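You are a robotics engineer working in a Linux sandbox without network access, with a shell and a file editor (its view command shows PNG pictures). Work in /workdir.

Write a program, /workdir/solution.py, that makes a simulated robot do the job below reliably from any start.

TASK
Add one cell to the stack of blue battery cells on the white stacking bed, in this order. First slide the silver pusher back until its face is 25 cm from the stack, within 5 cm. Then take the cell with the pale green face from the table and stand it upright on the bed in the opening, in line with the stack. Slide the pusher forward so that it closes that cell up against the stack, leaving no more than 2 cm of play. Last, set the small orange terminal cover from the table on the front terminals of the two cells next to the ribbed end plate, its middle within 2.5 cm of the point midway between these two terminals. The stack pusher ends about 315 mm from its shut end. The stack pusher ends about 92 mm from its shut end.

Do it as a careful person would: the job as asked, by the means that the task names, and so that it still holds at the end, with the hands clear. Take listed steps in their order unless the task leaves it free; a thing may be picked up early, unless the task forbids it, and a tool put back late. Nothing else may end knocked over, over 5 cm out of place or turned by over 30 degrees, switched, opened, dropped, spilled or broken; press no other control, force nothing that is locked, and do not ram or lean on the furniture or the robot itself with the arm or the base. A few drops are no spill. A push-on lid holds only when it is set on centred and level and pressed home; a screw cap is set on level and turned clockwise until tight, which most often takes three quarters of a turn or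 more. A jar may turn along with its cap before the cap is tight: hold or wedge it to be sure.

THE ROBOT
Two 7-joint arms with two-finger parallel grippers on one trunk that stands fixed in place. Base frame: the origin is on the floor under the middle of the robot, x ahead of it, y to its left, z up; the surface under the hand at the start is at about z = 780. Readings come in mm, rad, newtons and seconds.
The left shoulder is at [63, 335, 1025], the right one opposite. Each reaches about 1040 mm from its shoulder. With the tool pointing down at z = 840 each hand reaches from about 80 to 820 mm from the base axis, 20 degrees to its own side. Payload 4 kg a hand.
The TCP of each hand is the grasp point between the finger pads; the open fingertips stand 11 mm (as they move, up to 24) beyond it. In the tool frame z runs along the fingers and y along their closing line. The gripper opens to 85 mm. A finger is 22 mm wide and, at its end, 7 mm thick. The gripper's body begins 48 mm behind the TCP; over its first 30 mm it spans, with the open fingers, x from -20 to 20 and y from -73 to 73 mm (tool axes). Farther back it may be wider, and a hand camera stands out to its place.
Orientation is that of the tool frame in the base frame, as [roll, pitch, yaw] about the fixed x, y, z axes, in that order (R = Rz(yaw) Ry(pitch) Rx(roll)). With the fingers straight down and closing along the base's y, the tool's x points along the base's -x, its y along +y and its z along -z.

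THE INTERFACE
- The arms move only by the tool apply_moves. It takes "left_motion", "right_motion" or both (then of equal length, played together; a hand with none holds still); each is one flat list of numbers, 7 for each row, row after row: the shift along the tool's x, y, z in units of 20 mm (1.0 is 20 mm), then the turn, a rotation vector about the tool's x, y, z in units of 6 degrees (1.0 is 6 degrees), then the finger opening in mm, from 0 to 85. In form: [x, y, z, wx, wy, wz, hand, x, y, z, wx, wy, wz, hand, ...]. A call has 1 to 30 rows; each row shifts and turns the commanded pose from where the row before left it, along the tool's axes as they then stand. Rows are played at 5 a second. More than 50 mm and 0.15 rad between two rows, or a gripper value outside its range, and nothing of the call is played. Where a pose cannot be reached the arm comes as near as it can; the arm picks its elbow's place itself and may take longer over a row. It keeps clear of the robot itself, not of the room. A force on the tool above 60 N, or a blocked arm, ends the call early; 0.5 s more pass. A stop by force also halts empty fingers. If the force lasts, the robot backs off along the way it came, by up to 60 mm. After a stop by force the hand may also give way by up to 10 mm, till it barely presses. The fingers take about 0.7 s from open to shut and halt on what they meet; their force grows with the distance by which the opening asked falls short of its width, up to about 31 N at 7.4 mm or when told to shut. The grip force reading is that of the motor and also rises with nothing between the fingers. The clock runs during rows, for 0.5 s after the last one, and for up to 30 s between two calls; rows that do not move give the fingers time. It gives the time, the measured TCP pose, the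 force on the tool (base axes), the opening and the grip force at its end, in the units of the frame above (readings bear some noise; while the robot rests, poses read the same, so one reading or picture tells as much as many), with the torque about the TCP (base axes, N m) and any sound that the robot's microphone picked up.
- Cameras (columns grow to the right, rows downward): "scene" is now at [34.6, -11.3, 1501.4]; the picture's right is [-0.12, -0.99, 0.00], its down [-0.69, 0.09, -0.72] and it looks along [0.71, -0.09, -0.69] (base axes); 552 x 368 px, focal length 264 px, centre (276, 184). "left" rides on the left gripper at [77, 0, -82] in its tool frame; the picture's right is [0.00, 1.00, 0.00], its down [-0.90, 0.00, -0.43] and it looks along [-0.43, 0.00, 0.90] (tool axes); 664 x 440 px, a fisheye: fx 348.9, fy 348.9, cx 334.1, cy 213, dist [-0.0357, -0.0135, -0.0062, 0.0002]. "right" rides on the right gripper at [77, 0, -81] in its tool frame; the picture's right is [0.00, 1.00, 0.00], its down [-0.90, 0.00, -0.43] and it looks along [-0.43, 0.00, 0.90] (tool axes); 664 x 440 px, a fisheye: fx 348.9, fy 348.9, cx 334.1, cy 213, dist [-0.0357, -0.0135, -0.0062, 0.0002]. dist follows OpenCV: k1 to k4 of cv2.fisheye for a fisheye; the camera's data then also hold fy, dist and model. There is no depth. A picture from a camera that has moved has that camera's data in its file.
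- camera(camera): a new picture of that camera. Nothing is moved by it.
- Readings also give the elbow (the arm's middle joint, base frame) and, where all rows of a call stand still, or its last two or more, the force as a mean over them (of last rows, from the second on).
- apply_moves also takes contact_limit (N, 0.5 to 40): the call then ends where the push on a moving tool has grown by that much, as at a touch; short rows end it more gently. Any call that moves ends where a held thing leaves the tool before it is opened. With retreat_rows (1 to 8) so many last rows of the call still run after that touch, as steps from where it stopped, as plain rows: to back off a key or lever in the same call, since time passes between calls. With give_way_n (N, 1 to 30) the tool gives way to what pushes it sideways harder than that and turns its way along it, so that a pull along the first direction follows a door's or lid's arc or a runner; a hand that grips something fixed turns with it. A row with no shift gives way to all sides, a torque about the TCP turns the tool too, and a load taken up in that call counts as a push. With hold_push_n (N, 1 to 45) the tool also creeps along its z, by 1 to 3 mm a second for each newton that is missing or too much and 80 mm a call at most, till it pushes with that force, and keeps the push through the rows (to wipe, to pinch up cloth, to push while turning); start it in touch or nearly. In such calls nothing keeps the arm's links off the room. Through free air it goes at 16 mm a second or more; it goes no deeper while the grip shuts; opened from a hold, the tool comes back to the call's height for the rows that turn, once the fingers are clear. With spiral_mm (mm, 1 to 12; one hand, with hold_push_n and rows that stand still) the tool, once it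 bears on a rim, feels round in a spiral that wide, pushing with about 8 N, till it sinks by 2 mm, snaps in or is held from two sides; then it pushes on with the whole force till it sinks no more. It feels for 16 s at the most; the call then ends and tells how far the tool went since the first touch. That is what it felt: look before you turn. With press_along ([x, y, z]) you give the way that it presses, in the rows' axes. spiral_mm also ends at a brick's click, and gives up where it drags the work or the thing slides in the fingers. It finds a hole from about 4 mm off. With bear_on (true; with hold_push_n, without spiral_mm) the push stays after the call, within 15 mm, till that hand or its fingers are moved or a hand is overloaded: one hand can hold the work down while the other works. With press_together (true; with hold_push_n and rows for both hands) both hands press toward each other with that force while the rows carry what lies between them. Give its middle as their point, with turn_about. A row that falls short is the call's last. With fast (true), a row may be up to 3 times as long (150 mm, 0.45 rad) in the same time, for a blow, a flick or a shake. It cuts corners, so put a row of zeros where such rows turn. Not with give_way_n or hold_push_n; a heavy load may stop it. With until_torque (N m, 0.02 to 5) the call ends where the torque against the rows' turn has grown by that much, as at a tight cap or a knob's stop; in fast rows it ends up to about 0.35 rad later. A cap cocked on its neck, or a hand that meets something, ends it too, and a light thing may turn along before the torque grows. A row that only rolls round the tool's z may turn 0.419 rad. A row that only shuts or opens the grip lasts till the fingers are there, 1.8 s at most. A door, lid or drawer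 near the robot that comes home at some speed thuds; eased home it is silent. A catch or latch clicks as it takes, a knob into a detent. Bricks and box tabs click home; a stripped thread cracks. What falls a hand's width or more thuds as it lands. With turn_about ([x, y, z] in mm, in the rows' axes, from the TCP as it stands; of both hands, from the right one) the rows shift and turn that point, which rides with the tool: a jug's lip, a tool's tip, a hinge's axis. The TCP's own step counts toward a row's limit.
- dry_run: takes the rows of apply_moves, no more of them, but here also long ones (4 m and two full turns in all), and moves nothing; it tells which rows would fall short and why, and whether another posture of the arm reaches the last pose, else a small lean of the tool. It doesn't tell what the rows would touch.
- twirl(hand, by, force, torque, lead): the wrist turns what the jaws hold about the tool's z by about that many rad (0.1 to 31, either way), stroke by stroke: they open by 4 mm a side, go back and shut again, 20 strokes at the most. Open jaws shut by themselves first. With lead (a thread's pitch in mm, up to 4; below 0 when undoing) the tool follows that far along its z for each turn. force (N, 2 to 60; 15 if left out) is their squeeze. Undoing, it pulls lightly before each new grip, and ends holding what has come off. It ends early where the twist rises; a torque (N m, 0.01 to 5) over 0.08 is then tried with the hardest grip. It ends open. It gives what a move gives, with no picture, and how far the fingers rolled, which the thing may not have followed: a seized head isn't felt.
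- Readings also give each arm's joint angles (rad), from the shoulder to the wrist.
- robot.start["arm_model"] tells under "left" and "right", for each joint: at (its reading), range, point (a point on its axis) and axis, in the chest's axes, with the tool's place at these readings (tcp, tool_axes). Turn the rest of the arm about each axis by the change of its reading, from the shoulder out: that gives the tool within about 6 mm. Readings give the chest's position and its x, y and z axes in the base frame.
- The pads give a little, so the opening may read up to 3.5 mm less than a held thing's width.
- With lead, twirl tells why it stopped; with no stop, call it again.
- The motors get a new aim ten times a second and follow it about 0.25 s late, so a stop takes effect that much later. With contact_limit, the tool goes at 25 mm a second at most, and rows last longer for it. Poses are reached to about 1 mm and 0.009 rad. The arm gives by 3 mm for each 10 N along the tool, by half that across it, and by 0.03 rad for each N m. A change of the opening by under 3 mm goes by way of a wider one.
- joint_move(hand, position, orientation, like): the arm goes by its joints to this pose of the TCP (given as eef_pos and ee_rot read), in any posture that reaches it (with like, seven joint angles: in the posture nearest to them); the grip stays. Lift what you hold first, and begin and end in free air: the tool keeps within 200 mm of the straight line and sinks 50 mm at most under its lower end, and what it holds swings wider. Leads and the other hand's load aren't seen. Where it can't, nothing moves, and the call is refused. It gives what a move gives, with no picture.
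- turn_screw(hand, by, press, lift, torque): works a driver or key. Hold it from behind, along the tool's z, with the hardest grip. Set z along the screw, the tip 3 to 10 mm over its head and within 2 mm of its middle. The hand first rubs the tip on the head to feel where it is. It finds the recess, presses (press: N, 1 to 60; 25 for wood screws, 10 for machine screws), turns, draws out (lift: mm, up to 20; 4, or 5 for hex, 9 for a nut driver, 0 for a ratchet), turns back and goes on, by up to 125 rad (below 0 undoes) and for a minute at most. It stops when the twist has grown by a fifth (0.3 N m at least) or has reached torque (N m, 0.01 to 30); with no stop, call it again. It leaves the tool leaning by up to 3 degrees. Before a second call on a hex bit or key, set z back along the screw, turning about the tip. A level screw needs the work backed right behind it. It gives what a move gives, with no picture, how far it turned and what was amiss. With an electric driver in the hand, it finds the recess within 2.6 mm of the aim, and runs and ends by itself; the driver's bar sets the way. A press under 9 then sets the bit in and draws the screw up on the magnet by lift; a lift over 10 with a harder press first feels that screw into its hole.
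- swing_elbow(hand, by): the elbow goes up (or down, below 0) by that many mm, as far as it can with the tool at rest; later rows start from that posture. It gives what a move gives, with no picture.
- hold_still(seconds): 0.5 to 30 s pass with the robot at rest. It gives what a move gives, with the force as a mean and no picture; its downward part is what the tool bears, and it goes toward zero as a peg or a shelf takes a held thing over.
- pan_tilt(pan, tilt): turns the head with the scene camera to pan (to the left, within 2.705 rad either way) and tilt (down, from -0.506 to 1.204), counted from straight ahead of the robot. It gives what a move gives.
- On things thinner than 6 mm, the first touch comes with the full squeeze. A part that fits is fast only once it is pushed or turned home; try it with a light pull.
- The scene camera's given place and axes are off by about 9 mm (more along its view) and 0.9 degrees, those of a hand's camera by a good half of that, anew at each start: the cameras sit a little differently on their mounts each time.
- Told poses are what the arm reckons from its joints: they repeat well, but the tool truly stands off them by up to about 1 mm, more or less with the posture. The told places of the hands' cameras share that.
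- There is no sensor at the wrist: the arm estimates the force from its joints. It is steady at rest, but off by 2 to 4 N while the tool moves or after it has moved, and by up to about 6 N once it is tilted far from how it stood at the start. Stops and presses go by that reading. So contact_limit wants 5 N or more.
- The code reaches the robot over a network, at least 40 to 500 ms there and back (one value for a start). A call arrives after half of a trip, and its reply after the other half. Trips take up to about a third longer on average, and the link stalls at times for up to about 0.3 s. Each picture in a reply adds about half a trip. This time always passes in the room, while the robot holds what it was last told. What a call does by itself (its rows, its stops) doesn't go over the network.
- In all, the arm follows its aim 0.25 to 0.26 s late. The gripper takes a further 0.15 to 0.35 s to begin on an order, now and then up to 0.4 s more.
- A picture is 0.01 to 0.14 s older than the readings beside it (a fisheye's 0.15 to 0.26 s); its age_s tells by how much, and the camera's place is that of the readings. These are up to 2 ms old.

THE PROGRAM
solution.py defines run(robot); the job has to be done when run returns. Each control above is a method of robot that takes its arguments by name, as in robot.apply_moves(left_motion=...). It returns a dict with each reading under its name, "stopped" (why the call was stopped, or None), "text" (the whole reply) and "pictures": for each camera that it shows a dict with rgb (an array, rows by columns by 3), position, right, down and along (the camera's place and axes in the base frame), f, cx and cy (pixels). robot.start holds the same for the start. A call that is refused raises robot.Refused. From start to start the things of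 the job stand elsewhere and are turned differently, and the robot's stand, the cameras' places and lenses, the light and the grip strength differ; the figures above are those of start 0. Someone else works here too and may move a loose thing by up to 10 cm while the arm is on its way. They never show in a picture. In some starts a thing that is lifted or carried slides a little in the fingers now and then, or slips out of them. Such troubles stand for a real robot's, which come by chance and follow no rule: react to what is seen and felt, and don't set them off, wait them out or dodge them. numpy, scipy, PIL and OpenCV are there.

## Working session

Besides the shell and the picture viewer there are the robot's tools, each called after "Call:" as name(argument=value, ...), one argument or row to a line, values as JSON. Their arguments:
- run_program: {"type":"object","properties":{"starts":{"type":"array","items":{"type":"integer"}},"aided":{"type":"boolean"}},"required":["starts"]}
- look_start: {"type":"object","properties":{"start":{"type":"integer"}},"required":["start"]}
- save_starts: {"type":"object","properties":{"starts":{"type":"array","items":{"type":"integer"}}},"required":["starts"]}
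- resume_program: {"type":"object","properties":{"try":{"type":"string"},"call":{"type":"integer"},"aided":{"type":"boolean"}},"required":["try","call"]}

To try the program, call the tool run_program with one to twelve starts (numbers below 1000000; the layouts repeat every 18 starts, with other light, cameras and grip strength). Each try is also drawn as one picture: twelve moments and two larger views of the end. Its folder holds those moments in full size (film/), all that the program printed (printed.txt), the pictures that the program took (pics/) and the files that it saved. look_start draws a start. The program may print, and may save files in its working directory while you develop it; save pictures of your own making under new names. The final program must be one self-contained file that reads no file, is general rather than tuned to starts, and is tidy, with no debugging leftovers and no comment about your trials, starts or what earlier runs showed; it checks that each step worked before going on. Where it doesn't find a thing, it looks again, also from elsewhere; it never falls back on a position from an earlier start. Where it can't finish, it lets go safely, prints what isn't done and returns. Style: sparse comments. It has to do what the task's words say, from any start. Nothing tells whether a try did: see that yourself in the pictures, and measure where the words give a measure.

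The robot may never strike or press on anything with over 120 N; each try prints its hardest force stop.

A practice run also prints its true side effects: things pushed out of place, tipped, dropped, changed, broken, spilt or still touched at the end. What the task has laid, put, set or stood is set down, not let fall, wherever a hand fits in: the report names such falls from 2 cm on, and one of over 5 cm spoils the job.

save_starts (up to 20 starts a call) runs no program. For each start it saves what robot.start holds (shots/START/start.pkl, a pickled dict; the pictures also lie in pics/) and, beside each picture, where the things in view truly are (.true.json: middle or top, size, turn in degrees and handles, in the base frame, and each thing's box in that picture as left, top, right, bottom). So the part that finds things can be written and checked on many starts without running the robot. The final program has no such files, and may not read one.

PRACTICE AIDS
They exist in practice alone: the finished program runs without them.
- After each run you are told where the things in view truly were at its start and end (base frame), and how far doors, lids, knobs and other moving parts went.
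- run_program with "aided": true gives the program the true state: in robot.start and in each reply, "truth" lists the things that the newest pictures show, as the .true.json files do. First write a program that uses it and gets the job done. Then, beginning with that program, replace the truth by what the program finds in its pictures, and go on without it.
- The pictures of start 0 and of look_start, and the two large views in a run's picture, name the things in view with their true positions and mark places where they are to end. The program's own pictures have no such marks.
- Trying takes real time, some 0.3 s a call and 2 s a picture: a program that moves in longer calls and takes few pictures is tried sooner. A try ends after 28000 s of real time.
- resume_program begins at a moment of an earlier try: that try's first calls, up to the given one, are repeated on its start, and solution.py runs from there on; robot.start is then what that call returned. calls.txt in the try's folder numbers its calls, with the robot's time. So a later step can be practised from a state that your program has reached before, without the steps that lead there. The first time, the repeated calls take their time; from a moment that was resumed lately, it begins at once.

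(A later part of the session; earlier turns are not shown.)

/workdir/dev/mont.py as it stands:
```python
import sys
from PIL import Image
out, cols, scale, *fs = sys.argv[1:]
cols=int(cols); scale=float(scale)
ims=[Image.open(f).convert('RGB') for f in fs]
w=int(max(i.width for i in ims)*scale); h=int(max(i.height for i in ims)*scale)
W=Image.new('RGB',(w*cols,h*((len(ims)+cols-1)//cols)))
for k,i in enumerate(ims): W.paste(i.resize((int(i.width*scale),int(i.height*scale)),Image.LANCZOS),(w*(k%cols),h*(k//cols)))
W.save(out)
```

```bash
cd /workdir && for s in 122 123 126; do echo "== $s"; cut -c1-170 runs/034_start$s/calls.txt; done
```

```text
== 122
1 7.3 s joint_move
2 7.6 s dry_run
3 9.1 s apply_moves
4 19.6 s joint_move
5 20.0 s dry_run
6 21.5 s apply_moves
7 22.6 s apply_moves
8 23.0 s camera
9 24.1 s dry_run
10 25.8 s apply_moves
11 26.9 s apply_moves
12 27.3 s camera
13 28.1 s dry_run
14 30.4 s apply_moves
15 31.5 s apply_moves
16 31.9 s camera
17 32.7 s dry_run
18 35.2 s apply_moves
19 36.3 s apply_moves
20 36.7 s camera
21 37.5 s dry_run
22 39.6 s apply_moves
23 40.7 s apply_moves
24 41.1 s camera
25 42.0 s dry_run
26 44.3 s apply_moves
27 45.4 s apply_moves
28 45.8 s camera
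29 46.6 s dry_run
30 50.7 s apply_moves
31 51.8 s apply_moves
32 52.2 s camera
33 53.0 s dry_run
34 56.1 s apply_moves
35 57.2 s apply_moves
36 57.6 s camera
37 58.5 s dry_run
38 62.2 s apply_moves
39 63.3 s apply_moves
40 63.7 s camera
41 66.0 s apply_moves
42 66.4 s dry_run
43 68.7 s apply_moves
44 71.2 s apply_moves
45 73.3 s apply_moves
46 79.6 s apply_moves
47 81.3 s apply_moves
48 82.8 s apply_moves
49 84.7 s apply_moves
50 86.4 s apply_moves
51 87.9 s apply_moves
52 89.2 s apply_moves
53 89.5 s dry_run
54 91.4 s apply_moves
55 92.5 s apply_moves
56 92.9 s camera
57 93.5 s dry_run
58 96.8 s apply_moves
59 97.2 s dry_run
60 101.4 s apply_moves
61 102.5 s apply_moves
62 102.9 s camera
63 108.3 s joint_move
64 108.7 s dry_run
65 111.2 s apply_moves
66 111.5 s dry_run
67 112.6 s apply_moves
68 113.0 s camera
69 117.7 s apply_moves
70 120.0 s apply_moves
71 121.9 s apply_moves
72 129.8 s apply_moves
73 130.9 s apply_moves
74 134.6 s apply_moves
75 137.6 s apply_moves
76 139.3 s apply_moves
77 140.6 s apply_moves
78 141.9 s apply_moves
79 142.3 s dry_run
80 144.4 s apply_moves
81 145.5 s apply_moves
82 145.9 s camera
83 146.5 s dry_run
84 148.8 s apply_moves
85 149.9 s apply_moves
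86 150.3 s camera
87 150.9 s dry_run
88 153.4 s apply_moves
89 154.5 s apply_moves
90 154.9 s camera
91 159.6 s apply_moves
92 161.7 s apply_moves
93 167.4 s apply_moves
94 170.3 s apply_moves
95 174.0 s apply_moves
96 177.8 s apply_moves
97 179.9 s apply_moves
98 181.0 s apply_moves
99 182.9 s apply_moves
100 184.6 s apply_moves
101 186.1 s apply_moves
102 187.4 s apply_moves
103 187.8 s dry_run
104 189.5 s apply_moves
105 190.6 s apply_moves
106 191.0 s camera
107 191.6 s dry_run
108 194.3 s apply_moves
109 195.4 s apply_moves
110 195.8 s camera
111 196.4 s dry_run
112 198.7 s apply_moves
113 199.2 s dry_run
114 202.5 s apply_moves
115 203.6 s apply_moves
116 204.0 s camera
117 206.1 s apply_moves
118 206.5 s dry_run
119 208.8 s apply_moves
120 211.2 s apply_moves
121 213.7 s apply_moves
122 220.6 s apply_moves
123 224.1 s apply_moves
124 225.4 s apply_moves
125 225.8 s dry_run
126 227.3 s apply_moves
127 228.4 s apply_moves
128 228.8 s camera
129 230.1 s apply_moves
130 231.4 s apply_moves
131 231.8 s dry_run
132 233.3 s apply_moves
133 234.4 s apply_moves
134 234.8 s camera
135 236.5 s apply_moves
136 239.4 s apply_moves
137 241.1 s apply_moves
138 242.6 s apply_moves
139 243.9 s apply_moves
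140 244.3 s dry_run
141 245.8 s apply_moves
142 246.9 s apply_moves
143 247.3 s camera
144 247.9 s dry_run
145 251.8 s apply_moves
146 252.2 s dry_run
147 257.0 s apply_moves
148 258.1 s apply_moves
149 258.5 s camera
150 260.5 s apply_moves
151 271.7 s joint_move
152 272.1 s dry_run
153 274.2 s apply_moves
154 276.8 s apply_moves
155 277.2 s dry_run
156 278.3 s apply_moves
157 278.7 s camera
158 280.8 s apply_moves
159 284.5 s apply_moves
160 287.1 s apply_moves
161 288.8 s apply_moves
162 289.2 s dry_run
163 295.5 s apply_moves
164 298.2 s apply_moves
165 300.5 s apply_moves
166 302.2 s apply_moves
167 303.5 s apply_moves
168 304.8 s apply_moves
169 305.2 s dry_run
170 306.9 s apply_moves
171 308.0 s apply_moves
172 308.4 s camera
173 309.0 s dry_run
174 310.5 s apply_moves
175 310.9 s dry_run
176 314.6 s apply_moves
== 123
1 6.6 s joint_move
2 6.7 s dry_run
3 7.9 s apply_moves
4 18.2 s joint_move
5 18.5 s dry_run
6 19.7 s apply_moves
7 20.7 s apply_moves
8 20.8 s camera
9 21.5 s dry_run
10 22.9 s apply_moves
11 23.7 s apply_moves
12 23.8 s camera
13 24.2 s dry_run
14 26.2 s apply_moves
15 27.1 s apply_moves
16 27.2 s camera
17 27.6 s dry_run
18 29.9 s apply_moves
19 30.7 s apply_moves
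20 30.8 s camera
21 31.2 s dry_run
22 33.0 s apply_moves
23 33.8 s apply_moves
24 33.9 s camera
25 34.4 s dry_run
26 36.4 s apply_moves
27 37.2 s apply_moves
28 37.3 s camera
29 37.8 s dry_run
30 41.7 s apply_moves
31 42.5 s apply_moves
32 42.6 s camera
33 43.0 s dry_run
34 45.6 s apply_moves
35 46.5 s apply_moves
36 46.5 s camera
37 47.0 s dry_run
38 50.6 s apply_moves
39 51.4 s apply_moves
40 51.5 s camera
41 53.3 s apply_moves
42 53.5 s dry_run
43 55.5 s apply_moves
44 57.7 s apply_moves
45 59.7 s apply_moves
46 65.7 s apply_moves
47 66.9 s apply_moves
48 68.8 s apply_moves
49 71.4 s apply_moves
50 72.8 s apply_moves
51 74.0 s apply_moves
52 75.0 s apply_moves
53 75.1 s dry_run
54 76.7 s apply_moves
55 77.5 s apply_moves
56 77.6 s camera
57 77.8 s dry_run
58 81.0 s apply_moves
59 81.1 s dry_run
60 84.8 s apply_moves
61 85.6 s apply_moves
62 85.7 s camera
63 91.2 s joint_move
64 91.3 s dry_run
65 93.7 s apply_moves
66 93.8 s dry_run
67 94.6 s apply_moves
68 94.7 s camera
69 99.0 s apply_moves
70 100.8 s apply_moves
71 102.4 s apply_moves
72 109.5 s apply_moves
73 111.2 s apply_moves
74 115.0 s apply_moves
75 117.7 s apply_moves
76 119.1 s apply_moves
77 120.1 s apply_moves
78 121.1 s apply_moves
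79 121.3 s dry_run
80 123.1 s apply_moves
81 123.9 s apply_moves
82 124.0 s camera
83 124.2 s dry_run
84 126.4 s apply_moves
85 127.2 s apply_moves
86 127.3 s camera
87 127.5 s dry_run
88 130.1 s apply_moves
89 130.9 s apply_moves
90 131.1 s camera
91 135.5 s apply_moves
92 137.3 s apply_moves
93 142.7 s apply_moves
94 145.4 s apply_moves
95 148.8 s apply_moves
96 152.4 s apply_moves
97 154.0 s apply_moves
98 154.8 s apply_moves
99 156.4 s apply_moves
100 157.8 s apply_moves
101 159.0 s apply_moves
102 160.0 s apply_moves
103 160.1 s dry_run
104 161.5 s apply_moves
105 162.3 s apply_moves
106 162.4 s camera
107 162.6 s dry_run
108 165.3 s apply_moves
109 166.1 s apply_moves
110 166.2 s camera
111 166.4 s dry_run
112 168.3 s apply_moves
113 168.4 s dry_run
114 171.6 s apply_moves
115 172.4 s apply_moves
116 172.5 s camera
117 174.4 s apply_moves
118 174.5 s dry_run
119 176.5 s apply_moves
120 178.7 s apply_moves
121 180.7 s apply_moves
122 187.3 s apply_moves
123 190.6 s apply_moves
124 191.8 s apply_moves
125 191.9 s dry_run
126 193.1 s apply_moves
127 193.9 s apply_moves
128 194.0 s camera
129 194.9 s apply_moves
130 195.9 s apply_moves
131 196.0 s dry_run
132 197.2 s apply_moves
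133 198.0 s apply_moves
134 198.1 s camera
135 199.4 s apply_moves
136 201.2 s apply_moves
137 202.6 s apply_moves
138 203.8 s apply_moves
139 205.0 s apply_moves
140 205.1 s dry_run
141 206.3 s apply_moves
142 207.1 s apply_moves
143 207.2 s camera
144 207.4 s dry_run
145 211.2 s apply_moves
146 211.3 s dry_run
147 216.5 s apply_moves
148 217.3 s apply_moves
149 217.4 s camera
150 218.9 s apply_moves
151 231.8 s joint_move
152 231.8 s dry_run
153 233.7 s apply_moves
154 235.9 s apply_moves
155 236.0 s dry_run
156 236.8 s apply_moves
157 236.9 s camera
158 238.6 s apply_moves
159 242.0 s apply_moves
160 244.2 s apply_moves
161 245.8 s apply_moves
162 247.2 s apply_moves
163 249.0 s apply_moves
164 250.0 s apply_moves
165 250.1 s dry_run
166 253.7 s apply_moves
167 254.5 s apply_moves
168 254.6 s camera
169 256.1 s apply_moves
170 259.1 s joint_move
171 259.2 s dry_run
172 261.0 s apply_moves
173 263.2 s apply_moves
174 263.3 s dry_run
175 264.1 s apply_moves
176 264.2 s camera
177 265.9 s apply_moves
178 269.3 s apply_moves
179 270.9 s apply_moves
180 272.3 s apply_moves
181 272.4 s dry_run
182 279.0 s apply_moves
183 280.6 s apply_moves
184 283.0 s apply_moves
185 285.0 s apply_moves
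186 286.4 s apply_moves
187 287.9 s apply_moves
188 288.9 s apply_moves
189 289.0 s dry_run
190 290.4 s apply_moves
191 291.2 s apply_moves
192 291.3 s camera
193 291.5 s dry_run
194 292.7 s apply_moves
195 292.8 s dry_run
196 296.0 s apply_moves
== 126
1 6.9 s joint_move
2 7.2 s dry_run
3 8.5 s apply_moves
4 19.2 s joint_move
5 19.5 s dry_run
6 20.8 s apply_moves
7 21.8 s apply_moves
8 22.1 s camera
9 22.9 s dry_run
10 24.4 s apply_moves
11 25.3 s apply_moves
12 25.6 s camera
13 26.2 s dry_run
14 28.4 s apply_moves
15 29.3 s apply_moves
16 29.6 s camera
17 30.2 s dry_run
18 32.6 s apply_moves
19 33.5 s apply_moves
20 33.8 s camera
21 34.4 s dry_run
22 36.3 s apply_moves
23 37.3 s apply_moves
24 37.5 s camera
25 38.2 s dry_run
26 40.3 s apply_moves
27 41.2 s apply_moves
28 41.5 s camera
29 42.1 s dry_run
30 46.1 s apply_moves
31 47.1 s apply_moves
32 47.3 s camera
33 47.9 s dry_run
34 50.7 s apply_moves
35 51.6 s apply_moves
36 51.8 s camera
37 52.4 s dry_run
38 56.1 s apply_moves
39 57.1 s apply_moves
40 57.3 s camera
41 59.4 s apply_moves
42 59.7 s dry_run
43 61.8 s apply_moves
44 64.1 s apply_moves
45 66.2 s apply_moves
46 72.3 s apply_moves
47 73.5 s apply_moves
48 74.6 s apply_moves
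49 76.5 s apply_moves
50 78.1 s apply_moves
51 79.5 s apply_moves
52 80.6 s apply_moves
53 80.9 s dry_run
54 82.6 s apply_moves
55 83.6 s apply_moves
56 83.8 s camera
57 84.1 s dry_run
58 87.4 s apply_moves
59 87.7 s dry_run
60 91.5 s apply_moves
61 92.5 s apply_moves
62 92.7 s camera
63 95.9 s dry_run
64 98.0 s apply_moves
65 98.9 s apply_moves
66 99.2 s camera
67 102.1 s apply_moves
68 109.9 s joint_move
69 110.2 s dry_run
70 112.2 s apply_moves
71 112.4 s dry_run
72 113.3 s apply_moves
73 113.6 s camera
74 118.1 s apply_moves
75 120.0 s apply_moves
76 121.9 s apply_moves
77 129.1 s apply_moves
78 131.6 s apply_moves
79 134.2 s apply_moves
80 136.7 s apply_moves
81 138.2 s apply_moves
82 139.7 s apply_moves
83 140.8 s apply_moves
84 141.1 s dry_run
85 143.0 s apply_moves
86 144.0 s apply_moves
87 144.2 s camera
88 144.5 s dry_run
89 147.6 s apply_moves
90 148.6 s apply_moves
91 148.8 s camera
92 149.1 s dry_run
93 153.0 s apply_moves
94 153.9 s apply_moves
95 154.2 s camera
96 158.8 s apply_moves
97 160.9 s apply_moves
98 166.0 s apply_moves
99 168.8 s apply_moves
100 172.3 s apply_moves
101 176.1 s apply_moves
102 178.0 s apply_moves
103 179.2 s apply_moves
104 180.9 s apply_moves
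105 182.4 s apply_moves
106 183.8 s apply_moves
107 184.9 s apply_moves
108 185.1 s dry_run
109 186.7 s apply_moves
110 187.6 s apply_moves
111 187.8 s camera
112 188.2 s dry_run
113 190.7 s apply_moves
114 191.7 s apply_moves
115 192.0 s camera
116 192.4 s dry_run
117 194.4 s apply_moves
118 194.7 s dry_run
119 198.1 s apply_moves
120 199.0 s apply_moves
121 199.2 s camera
122 201.3 s apply_moves
123 201.6 s dry_run
124 203.7 s apply_moves
125 206.1 s apply_moves
126 208.2 s apply_moves
127 214.9 s apply_moves
128 218.2 s apply_moves
129 219.8 s apply_moves
130 220.0 s dry_run
131 221.3 s apply_moves
132 222.3 s apply_moves
133 222.5 s camera
134 223.5 s apply_moves
135 224.6 s apply_moves
136 224.9 s dry_run
137 226.2 s apply_moves
138 227.2 s apply_moves
139 227.4 s camera
140 229.1 s apply_moves
141 231.0 s apply_moves
142 232.5 s apply_moves
143 233.8 s apply_moves
144 235.0 s apply_moves
145 235.3 s dry_run
146 236.6 s apply_moves
147 237.6 s apply_moves
148 237.8 s camera
149 238.2 s dry_run
150 242.1 s apply_moves
151 242.4 s dry_run
152 247.2 s apply_moves
153 248.1 s apply_moves
154 248.3 s camera
155 250.1 s apply_moves
156 260.7 s joint_move
157 260.9 s dry_run
158 262.9 s apply_moves
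159 265.2 s apply_moves
160 265.4 s dry_run
161 266.4 s apply_moves
162 266.6 s camera
163 268.5 s apply_moves
164 272.0 s apply_moves
165 274.5 s apply_moves
166 276.0 s apply_moves
167 276.3 s dry_run
168 278.4 s apply_moves
169 278.6 s dry_run
170 288.2 s joint_move
171 288.4 s dry_run
172 290.0 s apply_moves
173 291.7 s apply_moves
174 293.3 s apply_moves
175 294.8 s apply_moves
176 296.0 s apply_moves
177 296.3 s dry_run
178 300.1 s apply_moves
179 301.0 s apply_moves
180 301.3 s camera
181 303.0 s apply_moves
182 310.0 s joint_move
183 310.2 s dry_run
184 312.1 s apply_moves
185 314.5 s apply_moves
186 314.8 s dry_run
187 315.7 s apply_moves
188 315.9 s camera
189 317.8 s apply_moves
190 321.3 s apply_moves
191 323.1 s apply_moves
192 324.6 s apply_moves
193 324.9 s dry_run
194 330.5 s apply_moves
195 333.1 s apply_moves
196 334.8 s apply_moves
197 336.3 s apply_moves
198 337.9 s apply_moves
199 339.1 s apply_moves
200 339.3 s dry_run
201 340.9 s apply_moves
202 341.8 s apply_moves
203 342.0 s camera
204 342.4 s dry_run
205 343.8 s apply_moves
206 344.0 s dry_run
207 347.3 s apply_moves
```

```bash
cd /workdir && python dev/mont.py /tmp/m123.png 3 0.8 runs/034_start123/pics/{169,176,185,197,206,223}_right.png; python dev/mont.py /tmp/m126.png 3 0.8 runs/034_start126/pics/{076,081,089,182,191,211,220,236}_right.png; grep -n "def " solution.py | sed -n 1,120p
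```

```text
49:def axes(yaw):
54:def bearing(v):
58:def wrap(angle, period=360.0):
62:def at_level(p, z):
66:def leaning(heading, lean):
71:def viewing(target, heading, slant, distance):
79:def spin(axis, angle):
86:    def __init__(self, start, name):
96:    def forward(self, q):
105:    def solve(self, p, R, q, rounds=50):
121:    def margin(self, q):
124:    def postures(self, p, R):
138:    def __init__(self, robot, name):
146:    def read(self, reply):
156:    def rows(self, poses, step, turn):
167:    def move(self, *poses, step=40.0, turn=7.0, **options):
178:    def shift(self, by, **options):
181:    def rest(self, rows=3):
184:    def settle(self):
188:    def grip(self, opening):
192:    def shut_on(self, width):
200:    def near(self, p, R):
203:    def reaches(self, *poses):
211:    def rise(self):
215:    def swing(self, p, R):
230:    def go(self, p, R, afresh=False):
243:    def feel(self, p, R):
247:    def draw(self, way, goal, within=0.7):
257:    def ease(self):
260:    def let_go(self, by=20.0):
264:    def withdraw(self):
270:    def look(self):
275:    def search(self, find, target, heading, distance, angles=((0, 25), (25, 42), (-20, 38), (45, 15))):
285:def in_step(steps, **options):
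306:    def __init__(self, pic, mount):
313:    def bend(self, t):
316:    def project(self, points):
322:    def ray(self, pixels):
329:    def cast(self, points, z):
333:    def flatten(self, grid):
338:def patch(centre, frame, along, across, step=1.0):
344:def correlate(image, pattern, noise=3.0):
350:def find_terminals(view, grid, least=0.72):
375:def has_blue_band(view, top, yaw):
382:def find_cell(view, centre, reach, yaws):
393:def find_cell_in_depth(views, grid):
406:def outlines(mask, grid):
413:def find_box(mask, grid, length, width, slack, least_fill):
425:def find_lying_cell(view, centre, reach):
448:def orange_spots(view, grid):
454:def find_cover(view, grounds, frame, reach):
470:def right_way_up(view, foot, yaw, size):
482:def stack_pattern(points, scales=(1.0,)):
495:def adjust(sightings, marks, mount):
497:    def misses(x):
509:    def __init__(self, terminals, places):
522:    def at(self, u, v, w):
525:    def of(self, point):
529:def survey(hand):
561:def pusher_face(view, station):
572:def find_pusher(hand, station, guess):
584:def take_pusher(hand, station, guess):
597:def slide_pusher(hand, station, face, within):
602:def open_pusher(hand, station):
618:def gap_to_stack(view, station):
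629:def close_pusher(hand, watcher, station, face):
630:    def measure():
661:def headings(yaw):
666:def locate_on_table(hand, station):
678:def locate_in_opening(hand, station, u):
691:def sees_terminal(hand, spot, frame, within=5.0):
696:def lay_out(hand, station, middle, spot):
719:def stand_up(left, right, station, middle):
721:    def together(*stages):
749:def set_down(hand, p, R, spare=12.0):
754:def carry_to_ledge(hand, station, top, yaw):
785:def slide_in(hand, station, near, far):
789:    def holding(u, w, pitch):
821:def stands_in_line(station, near, far):
826:def load_cell(hand, helper, station):
851:def locate_cover(hand, station):
863:def holding_cover(foot, heading, lean):
867:def take_cover(hand, foot, yaw):
892:def put_cover(hand, foot, heading, lean):
908:def roll_cover(hand, foot, heading, size):
927:def turn_cover(hand, station, lean, size):
934:def fit_cover(hand, station):
937:    def seated(view):
956:def park(hand, afresh=False):
960:def run(robot):
```

View /tmp/m123.png

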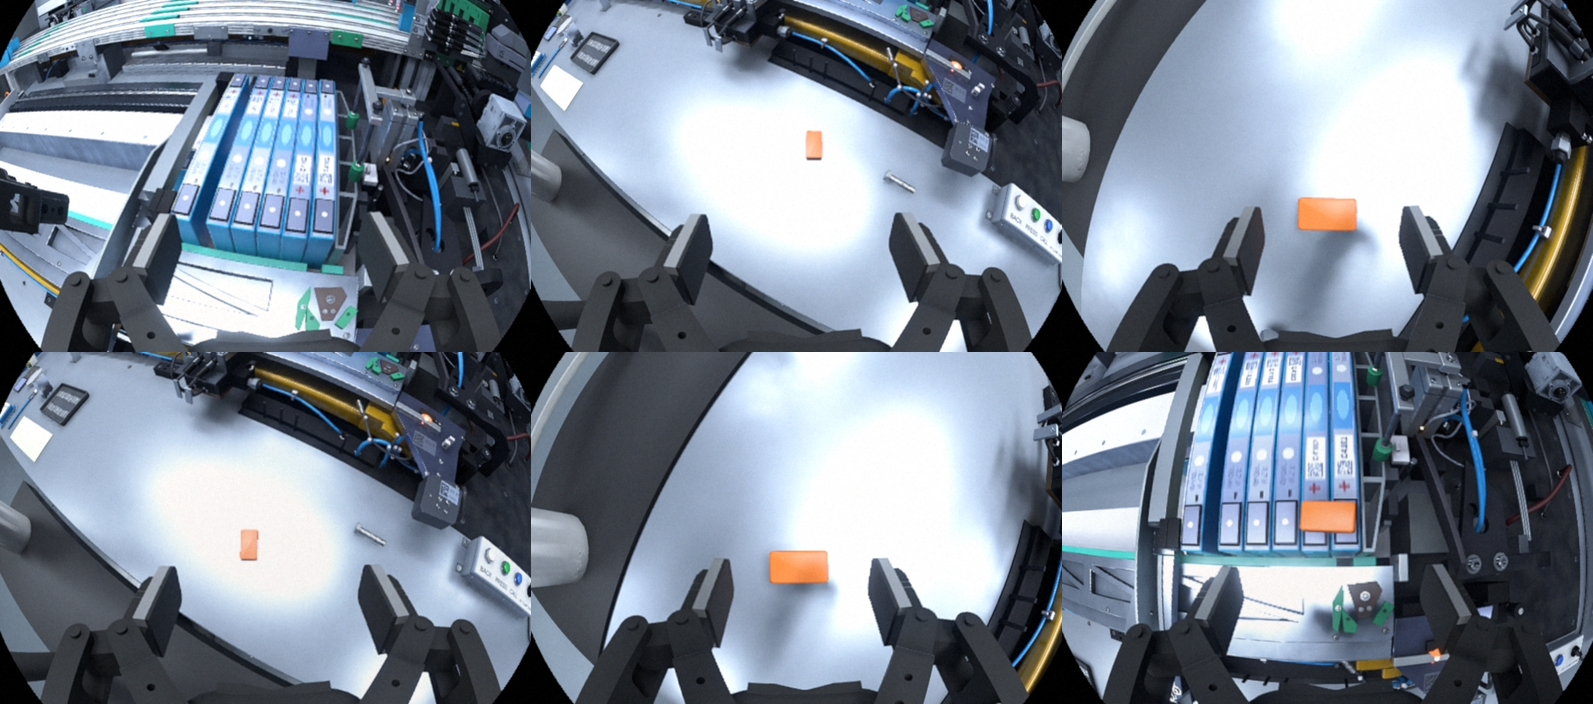

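View /tmp/m126.png

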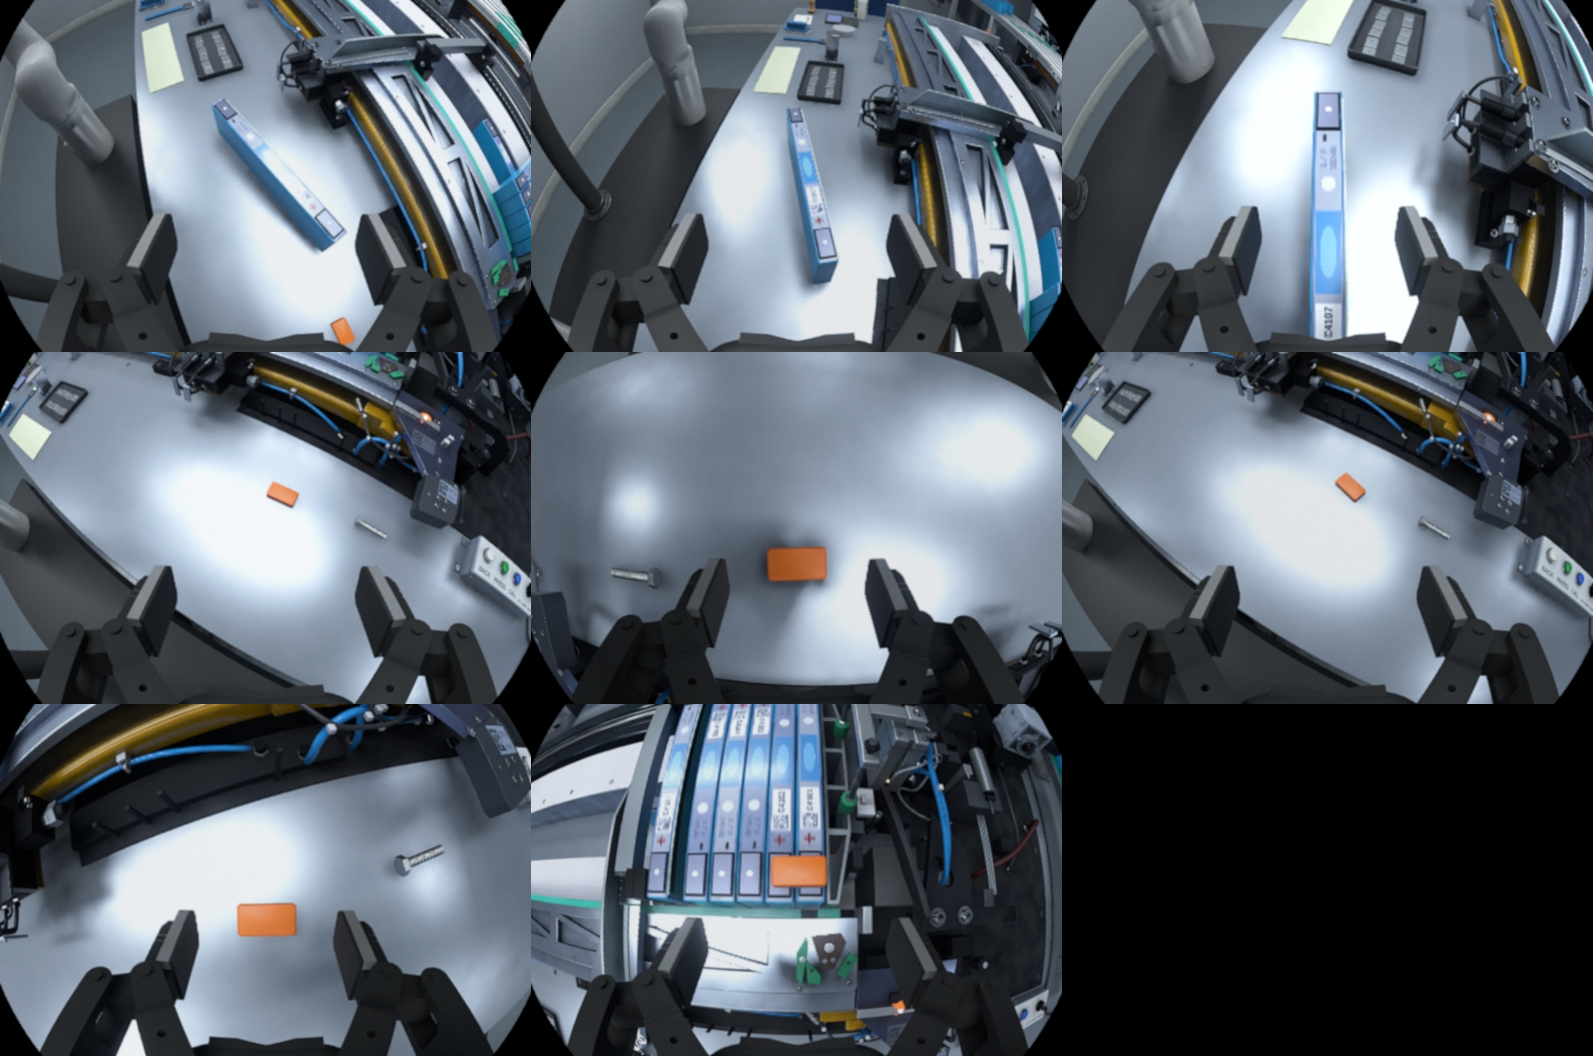

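```bash
cd /workdir && sed -n 845,985p solution.py; sed -n 186,266p solution.py
```

```text
            likeliest = "table"
    raise Failed("the cell could not be stood on the bed")


# ---------------------------------------------------------------- the cover

def locate_cover(hand, station):
    """Foot and yaw of the cover: on the table, or where it may have come to rest on the machine."""
    table = [([at_level(station.at(-520, v, 0), TABLE)], 430, 30) for v in (-70, 210, -300, 480)]
    machine = [([station.at(u, -20, w) for w in (0, LEDGE, BED)], 300, 0) for u in (-150, 0)]
    for grounds, distance, heading in table[:3] + machine + table[3:]:
        found = hand.search(lambda view: find_cover(view, grounds, station.frame, (230, 280)), grounds[0], heading,
                            distance, angles=((0, 18), (40, 30)))
        if found is not None:
            return found[:2]
    raise Failed("the cover was not found")


def holding_cover(foot, heading, lean):
    return foot - lean / 5 * axes(heading)[0] + (28 - lean / 15) * UP, leaning(heading, lean)


def take_cover(hand, foot, yaw):
    """Lifts the cover by its ends, from whichever side is free.

    Gives the hand's lean, the cover's size as it lay and whether it was the right way up, or None.
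    """
    for lean, heading in itertools.product((30, 45), headings(yaw + 90)):
        p, R = holding_cover(foot, heading, lean)
        if not any(hand.arm.margin(q) > 0.08 for q in hand.arm.postures(p, R)):
            continue
        hand.opening = 66.0
        if not (hand.go(p + HOVER * UP, R, afresh=True) and hand.reaches((p, R))):
            continue
        view = hand.look()
        found = find_cover(view, [foot], axes(heading), (130, 130))
        if found is None or np.linalg.norm(found[0] - foot) > 20:
            return None
        p, R = holding_cover(found[0], heading + wrap(found[1] + 90 - heading, 180), lean)
        if hand.feel(p + 70 * UP, R) and hand.feel(p, R):
            if not hand.shut_on(found[2][0]):
                return None
            hand.shift(25 * UP, step=8)
            return lean, found[2], right_way_up(view, *found)
    return None


def put_cover(hand, foot, heading, lean):
    """Carries the cover over and sets it down; tells whether it was still in the fingers."""
    p, R = holding_cover(foot, heading, lean)
    way = [(at_level(hand.aim[0], CARRY), hand.aim[1]), (at_level(p, CARRY), R), (p + 15 * UP, R)]
    if hand.width > 5:
        if hand.reaches(*way):
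            hand.move(*way, step=25, turn=5)
        else:
            hand.go(*way[-1])
    held = hand.width > 5
    if held:
        set_down(hand, p, R, 7)
    hand.let_go(12)
    return held


def roll_cover(hand, foot, heading, size):
    """Rolls the cover by a quarter turn about its length; tells whether the hand held it throughout."""
    length, width, height = size
    R, Q = leaning(heading, -30), leaning(heading, 60)
    # The fingertips stay just short of both the face that it rests on and the one that it will rest on.
    offset = [10.5 - width / 2, 0, 6.5 - height / 2] @ axes(heading) - FINGERTIP * R[:, 2]
    p, goal = foot + height / 2 * UP + offset, foot + width / 2 * UP + Q @ R.T @ offset
    way = [(p + 25 * UP, R), (goal + 25 * UP, Q), (goal + 10 * UP, Q)]
    hand.opening = length + 20.0
    if not (hand.go(at_level(p, LOW), leaning(heading, 20), afresh=True) and hand.reaches(*way)
            and hand.move((p + 50 * UP, R), step=15) and hand.feel(p, R) and hand.shut_on(length)):
        return False
    held = hand.move(*way, step=8, turn=5)
    if held:
        set_down(hand, goal, Q, 5)
    hand.let_go()
    return held


def turn_cover(hand, station, lean, size):
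    """Sets the held cover on the free table and rolls it: once off its side or end, twice off its back."""
    spot, heading = at_level(station.at(*ROOM_FOR_COVER, 0), TABLE), 105
    if put_cover(hand, spot, heading, lean) and roll_cover(hand, spot, heading, size) and size == COVER_FLAT:
        roll_cover(hand, spot, heading, COVER_ON_SIDE)


def fit_cover(hand, station):
    goal = station.at(-TERMINAL_OUT, station.cells[:2].mean(), max(station.first_top, 0))

    def seated(view):
        found = find_cover(view, [goal], station.frame, (80, 80))
        return found and np.linalg.norm(found[0] - goal) < 15 and right_way_up(view, *found)

    for _ in range(12):
        taken = take_cover(hand, *locate_cover(hand, station))
        if taken is None:
            continue
        lean, size, upright = taken
        if not upright:
            turn_cover(hand, station, lean, size)
        elif put_cover(hand, goal - [3, 3, 0] @ station.frame, station.yaw, lean):
            if hand.search(seated, goal, station.yaw, 240, angles=((0, 10), (0, 25), (25, 35), (-20, 35))):
                return
    raise Failed("the cover could not be set on the terminals")


# ---------------------------------------------------------------- the job

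def park(hand, afresh=False):
    hand.go(np.array([400, 480 * hand.arm.outward, CLEAR + 80]), leaning(0, 25), afresh)


def run(robot):
    left, right = Hand(robot, "left"), Hand(robot, "right")
    to_do = ["slide the pusher back", "stand the cell on the bed", "close the cell up", "set the cover on"]
    try:
        park(left, afresh=True)
        station = survey(right)
        face = open_pusher(left, station)
        to_do.pop(0)
        park(left)
        load_cell(right, left, station)
        to_do.pop(0)
        u, v, turn, slant, distance = WATCH
        right.go(*viewing(station.at(u, v, 0), station.yaw + turn, slant, distance))
        close_pusher(left, right, station, face)
        to_do.pop(0)
        park(left)
        fit_cover(right, station)
        print("Done.")
    except (Failed, robot.Refused) as why:
        print(f"Stopped: {why}. Not done: {', '.join(to_do)}.")
    for hand in (left, right):
        if hand.opening == 0 and hand.width > 1:
            hand.ease()
            hand.shift((TABLE + 20 - hand.p[2]) * UP, step=5, contact_limit=10)
            hand.let_go()
        park(hand)
        self.aim = self.p, self.R

    def grip(self, opening):
        self.opening = opening
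        self.rest()

    def shut_on(self, width):
        """Tells whether the fingers hold something that wide; if not, they let go and withdraw."""
        self.grip(0)
        if abs(self.width - width) < 4.5:
            return True
        self.let_go(25)
        return False

    def near(self, p, R):
        return np.linalg.norm(self.p - p) < 7 and Rot.from_matrix(self.R.T @ R).magnitude() < 0.05

    def reaches(self, *poses):
        rows = sum((row for row, _ in self.rows(poses, 150, 25)), [])
        try:
            text = self.robot.dry_run(**{self.name + "_motion": rows})["text"]
            return "fall short" not in text
        except self.robot.Refused:
            return False

    def rise(self):
        if self.p[2] < CLEAR - 5:
            self.shift((CLEAR - self.aim[0][2]) * UP)

    def swing(self, p, R):
        """By the joints to a pose in free air, in a comfortable posture."""
        for q in self.arm.postures(p, R):
            try:
                reply = self.robot.joint_move(hand=self.name, position=p.tolist(), like=q.tolist(),
                                              orientation=Rot.from_matrix(R).as_euler("xyz").tolist())
            except self.robot.Refused:
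                continue
            self.aim = p, R
            self.read(reply)
            if self.near(p, R):
                return True
            self.aim = self.p, self.R
        return False

    def go(self, p, R, afresh=False):
        """Over everything on the bench to a pose; tells whether it got there."""
        over, low = at_level(p, max(p[2], CLEAR)), at_level(p, max(p[2], LOW))
        self.rise()
        if not self.near(*self.aim):
            self.settle()
        if afresh or not self.reaches((over, R), (p, R)):
            if not (self.swing(over, R) and self.reaches((p, R))):
                return False
        if not self.move((over, R), (low, R), (low, R)):
            return False
        return self.feel(p, R) if p[2] < LOW else self.near(p, R)

    def feel(self, p, R):
        """Slowly to a pose, stopping at a touch; tells whether it got there."""
        return self.move((p, R), step=5, contact_limit=11) and self.near(p, R)

    def draw(self, way, goal, within=0.7):
        """Drags what is held until the tool stands at goal along the way; the aim leads by what the arm gives."""
        for _ in range(12):
            miss = goal - self.p @ way
            if abs(miss) < within:
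                return True
            if not self.shift(miss * way, step=5, contact_limit=35):
                break
        return False

    def ease(self):
        self.move((self.p, self.aim[1]), step=5)

    def let_go(self, by=20.0):
        self.grip(min(self.width + by, 85.0))
        self.withdraw()

    def withdraw(self):
        self.shift(45 * UP, step=12)
        self.opening = 85.0
```

```bash
cd /workdir && for s in $(seq 122 133); do echo "$s calls=$(wc -l < runs/034_start$s/calls.txt) cams=$(grep -c camera runs/034_start$s/calls.txt) jm=$(grep -c joint_move runs/034_start$s/calls.txt) $(md5sum < runs/034_start$s/solution.py | cut -c1-8) $(cat runs/034_start$s/printed.txt)"; done; ls runs/034_start123/film runs/034_start126/film
```

```text
122 calls=176 cams=24 jm=4 5800b420 Done.
123 calls=196 cams=26 jm=5 5800b420 Done.
124 calls=176 cams=24 jm=4 5800b420 Done.
125 calls=187 cams=24 jm=4 5800b420 Done.
126 calls=207 cams=27 jm=6 5800b420 Done.
127 calls=176 cams=24 jm=4 5800b420 Done.
128 calls=177 cams=24 jm=4 5800b420 Done.
129 calls=188 cams=24 jm=4 5800b420 Done.
130 calls=180 cams=24 jm=5 5800b420 Done.
131 calls=188 cams=24 jm=4 5800b420 Done.
132 calls=187 cams=24 jm=4 5800b420 Done.
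133 calls=176 cams=24 jm=4 5800b420 Done.
runs/034_start123/film:
00_0s.png
01_24s.png
02_42s.png
03_60s.png
04_77s.png
05_99s.png
06_124s.png
07_152s.png
08_181s.png
09_216s.png
10_259s.png
11_296s.png

runs/034_start126/film:
00_0s.png
01_24s.png
02_41s.png
03_59s.png
04_78s.png
05_98s.png
06_137s.png
07_166s.png
08_198s.png
09_238s.png
10_290s.png
11_347s.png
```

```bash
cd /workdir && cp solution.py /workdir/dev/solution_final_5800b420.py && cat > solution.py <<'EOF'
def run(robot):
    s = robot.start
    print({k: s.get(k) for k in ("clock", "right_eef_pos", "right_grip_width", "right_grasp_force", "stopped")})
    print(s["text"][:900])
EOF
md5sum dev/solution_final_5800b420.py
```

```text
5800b42037d0ccf7a90758fbb7525bf8  dev/solution_final_5800b420.py
```

Call:
resume_program(
  try="034_start123",
  call=160,
)

```text
start 123: the program ran to its end; ended at 244 s after 0 calls; force stops 0; side effects: none; picture: runs/035_start123/film.png
truly, at the start (base frame, mm): stack pusher middle [738.0, 81.0, 899.0], slid to -80.0 (shut 90.0, open -500.0); green-faced battery cell middle [441.0, 100.0, 827.0], turned -90.0 degrees; stacking bed middle [891.0, 307.0, 872.0], turned -90.0 degrees; terminal cover middle [429.0, -199.0, 786.0], turned -151.0 degrees; first two front terminals top [776.0, -221.0, 973.0], turned -90.0 degrees; bolt middle [441.0, -350.0, 789.0], turned -90.0 degrees; busbar middle [423.0, 413.0, 787.0], turned -91.0 degrees; busbar middle [375.0, 413.0, 787.0], turned -87.0 degrees; busbar middle [423.0, 469.0, 787.0], turned -94.0 degrees
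truly, at the end (base frame, mm): stack pusher middle [738.0, -5.0, 899.0], slid to 6.4 (shut 90.0, open -500.0); green-faced battery cell middle [899.0, -83.0, 922.0], turned 180.0 degrees; stacking bed middle [891.0, 307.0, 872.0], turned -90.0 degrees; terminal cover middle [335.0, -191.0, 786.0], turned -151.0 degrees; first two front terminals top [776.0, -221.0, 973.0], turned -90.0 degrees; bolt middle [441.0, -350.0, 789.0], turned -90.0 degrees; height gauge block middle [410.0, 630.0, 825.0], turned -85.0 degrees; pusher back button middle [510.0, -580.0, 832.0], slid to -0.0 (shut 0.0, open 5.0); busbar middle [423.0, 469.0, 787.0], turned -94.0 degrees; busbar middle [375.0, 469.0, 787.0], turned -93.0 degrees; busbar tray middle [400.0, 470.0, 790.0], turned -90.0 degrees; busbar middle [423.0, 525.0, 787.0], turned -89.0 degrees; busbar middle [375.0, 525.0, 787.0], turned -94.0 degrees; busbar middle [423.0, 413.0, 787.0], turned -91.0 degrees; busbar middle [375.0, 413.0, 787.0], turned -87.0 degrees; mica board middle [265.0, 540.0, 781.0], turned -88.0 degrees
truly, parts that move: stack pusher slides from 90 (shut) to -500 (open) mm: -80 at the start, -212.3 to 6.4 on the way, 6.4 at the end; hold-down clamp slides from 0 (shut) to 10 (open) mm: -0 at the start, -0 to -0 on the way, -0 at the end; pusher back button slides from 0 (shut) to 5 (open) mm: -0 at the start, -0 to -0 on the way, -0 at the end
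{'clock': 244.2, 'right_eef_pos': [432.1, -203.8, 806.6], 'right_grip_width': 0.0, 'right_grasp_force': 23.6, 'stopped': None}
clock: 244.2
left_eef_pos: [399.7, 480.0, 1171.0]
left_ee_rot: [3.14, -0.434, 0.002]
left_ft_force: [-0.1, 0.1, 1.2]
left_mean force: [0.03, -0.06, 0.94]
left_wrist_torque: [0.19, 0.17, -0.1]
left_grip_width: 84.8
left_grasp_force: 0.1
left_joint angles: [-0.079, -0.166, 0.442, 1.686, -0.154, 1.23, 0.55]
left_elbow: [-7.0, 331.1, 1439.9]
right_eef_pos: [432.1, -203.8, 806.6]
right_ee_rot: [-3.138, -0.524, 2.056]
right_ft_force: [1.7, -0.3, 2.4]
right_mean force: [1.68, -0.87, 2.65]
right_wrist_torque: [-0.16, -0.02, 0.0]
right_grip_width: 0.0
right_grasp_force: 23.6
right_joint angles: [-0.291, 0.77, -0.4, 1.847, -0.262, 0.824, 2.224]
right_elbow: [337.0, -419.2, 1329.0]
right joints allow a turn about the tool's z of: [6.109, -2.094]
chest position: [-0.0, -0.1, 1025.1]
chest axes: [[1.0, 0.0, 0.0], [0.0, 1.0, 0.0], [0.0, 0.0, 1.0]]
head pan, tilt: [0.257, 0.906]
```

Call:
resume_program(
  try="034_start126",
  call=168,
)

```text
start 126: the program ran to its end; ended at 278 s after 0 calls; force stops 0; side effects: none; picture: runs/036_start126/film.png
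truly, at the start (base frame, mm): stack pusher middle [738.0, 81.0, 899.0], slid to -80.0 (shut 90.0, open -500.0); green-faced battery cell middle [414.0, 89.0, 827.0], turned 109.0 degrees; stacking bed middle [891.0, 307.0, 872.0], turned -90.0 degrees; terminal cover middle [431.0, -199.0, 786.0], turned 94.0 degrees; first two front terminals top [776.0, -221.0, 973.0], turned -90.0 degrees; bolt middle [452.0, -350.0, 789.0], turned -90.0 degrees
truly, at the end (base frame, mm): stack pusher middle [738.0, -5.0, 899.0], slid to 6.5 (shut 90.0, open -500.0); green-faced battery cell middle [902.0, -83.0, 922.0], turned 0.0 degrees; stacking bed middle [891.0, 307.0, 872.0], turned -90.0 degrees; terminal cover middle [447.0, -198.0, 786.0], turned 73.0 degrees; first two front terminals top [777.0, -221.0, 973.0], turned -90.0 degrees; bolt middle [452.0, -350.0, 789.0], turned -90.0 degrees; height gauge block middle [410.0, 630.0, 825.0], turned -85.0 degrees; busbar middle [423.0, 469.0, 787.0], turned -94.0 degrees; busbar middle [375.0, 469.0, 787.0], turned -93.0 degrees; busbar tray middle [400.0, 470.0, 790.0], turned -90.0 degrees; busbar middle [423.0, 525.0, 787.0], turned -89.0 degrees; busbar middle [375.0, 525.0, 787.0], turned -94.0 degrees; busbar middle [423.0, 413.0, 787.0], turned -91.0 degrees; busbar middle [375.0, 413.0, 787.0], turned -87.0 degrees; mica board middle [265.0, 540.0, 781.0], turned -88.0 degrees; pusher back button middle [510.0, -580.0, 832.0], slid to -0.0 (shut 0.0, open 5.0)
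truly, parts that move: stack pusher slides from 90 (shut) to -500 (open) mm: -80 at the start, -211.5 to 6.6 on the way, 6.5 at the end; hold-down clamp slides from 0 (shut) to 10 (open) mm: -0 at the start, -0 to -0 on the way, -0 at the end; pusher back button slides from 0 (shut) to 5 (open) mm: -0 at the start, -0 to -0 on the way, -0 at the end
{'clock': 278.4, 'right_eef_pos': [435.4, -200.4, 1029.6], 'right_grip_width': 0.0, 'right_grasp_force': 19.1, 'stopped': 'stopped in row 7 (right hand): the held thing left the tool; the commanded pose is now the measured one'}
clock: 278.4
left_eef_pos: [398.7, 479.8, 1170.6]
left_ee_rot: [3.14, -0.44, 0.0]
left_ft_force: [-2.9, 0.7, 0.1]
left_wrist_torque: [-0.24, -0.47, -0.14]
left_grip_width: 84.8
left_grasp_force: 0.0
left_joint angles: [-0.086, -0.169, 0.438, 1.691, -0.157, 1.227, 0.559]
left_elbow: [-8.1, 329.9, 1440.0]
right_eef_pos: [435.4, -200.4, 1029.6]
right_ee_rot: [3.138, -0.515, -3.07]
right_ft_force: [-0.8, -1.0, 0.2]
right_wrist_torque: [0.15, 0.03, -0.11]
right_grip_width: 0.0
right_grasp_force: 19.1
right_joint angles: [-0.019, 0.668, -0.541, 1.18, 0.119, 1.848, 2.716]
right_elbow: [317.9, -341.1, 1357.1]
right joints allow a turn about the tool's z of: [6.283, -0.873]
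chest position: [-0.4, 0.1, 1024.7]
chest axes: [[1.0, 0.0, 0.0005], [0.0, 1.0, -0.0001], [-0.0005, 0.0001, 1.0]]
head pan, tilt: [0.168, 0.932]
stopped in row 7 (right hand): the held thing left the tool; the commanded pose i
```

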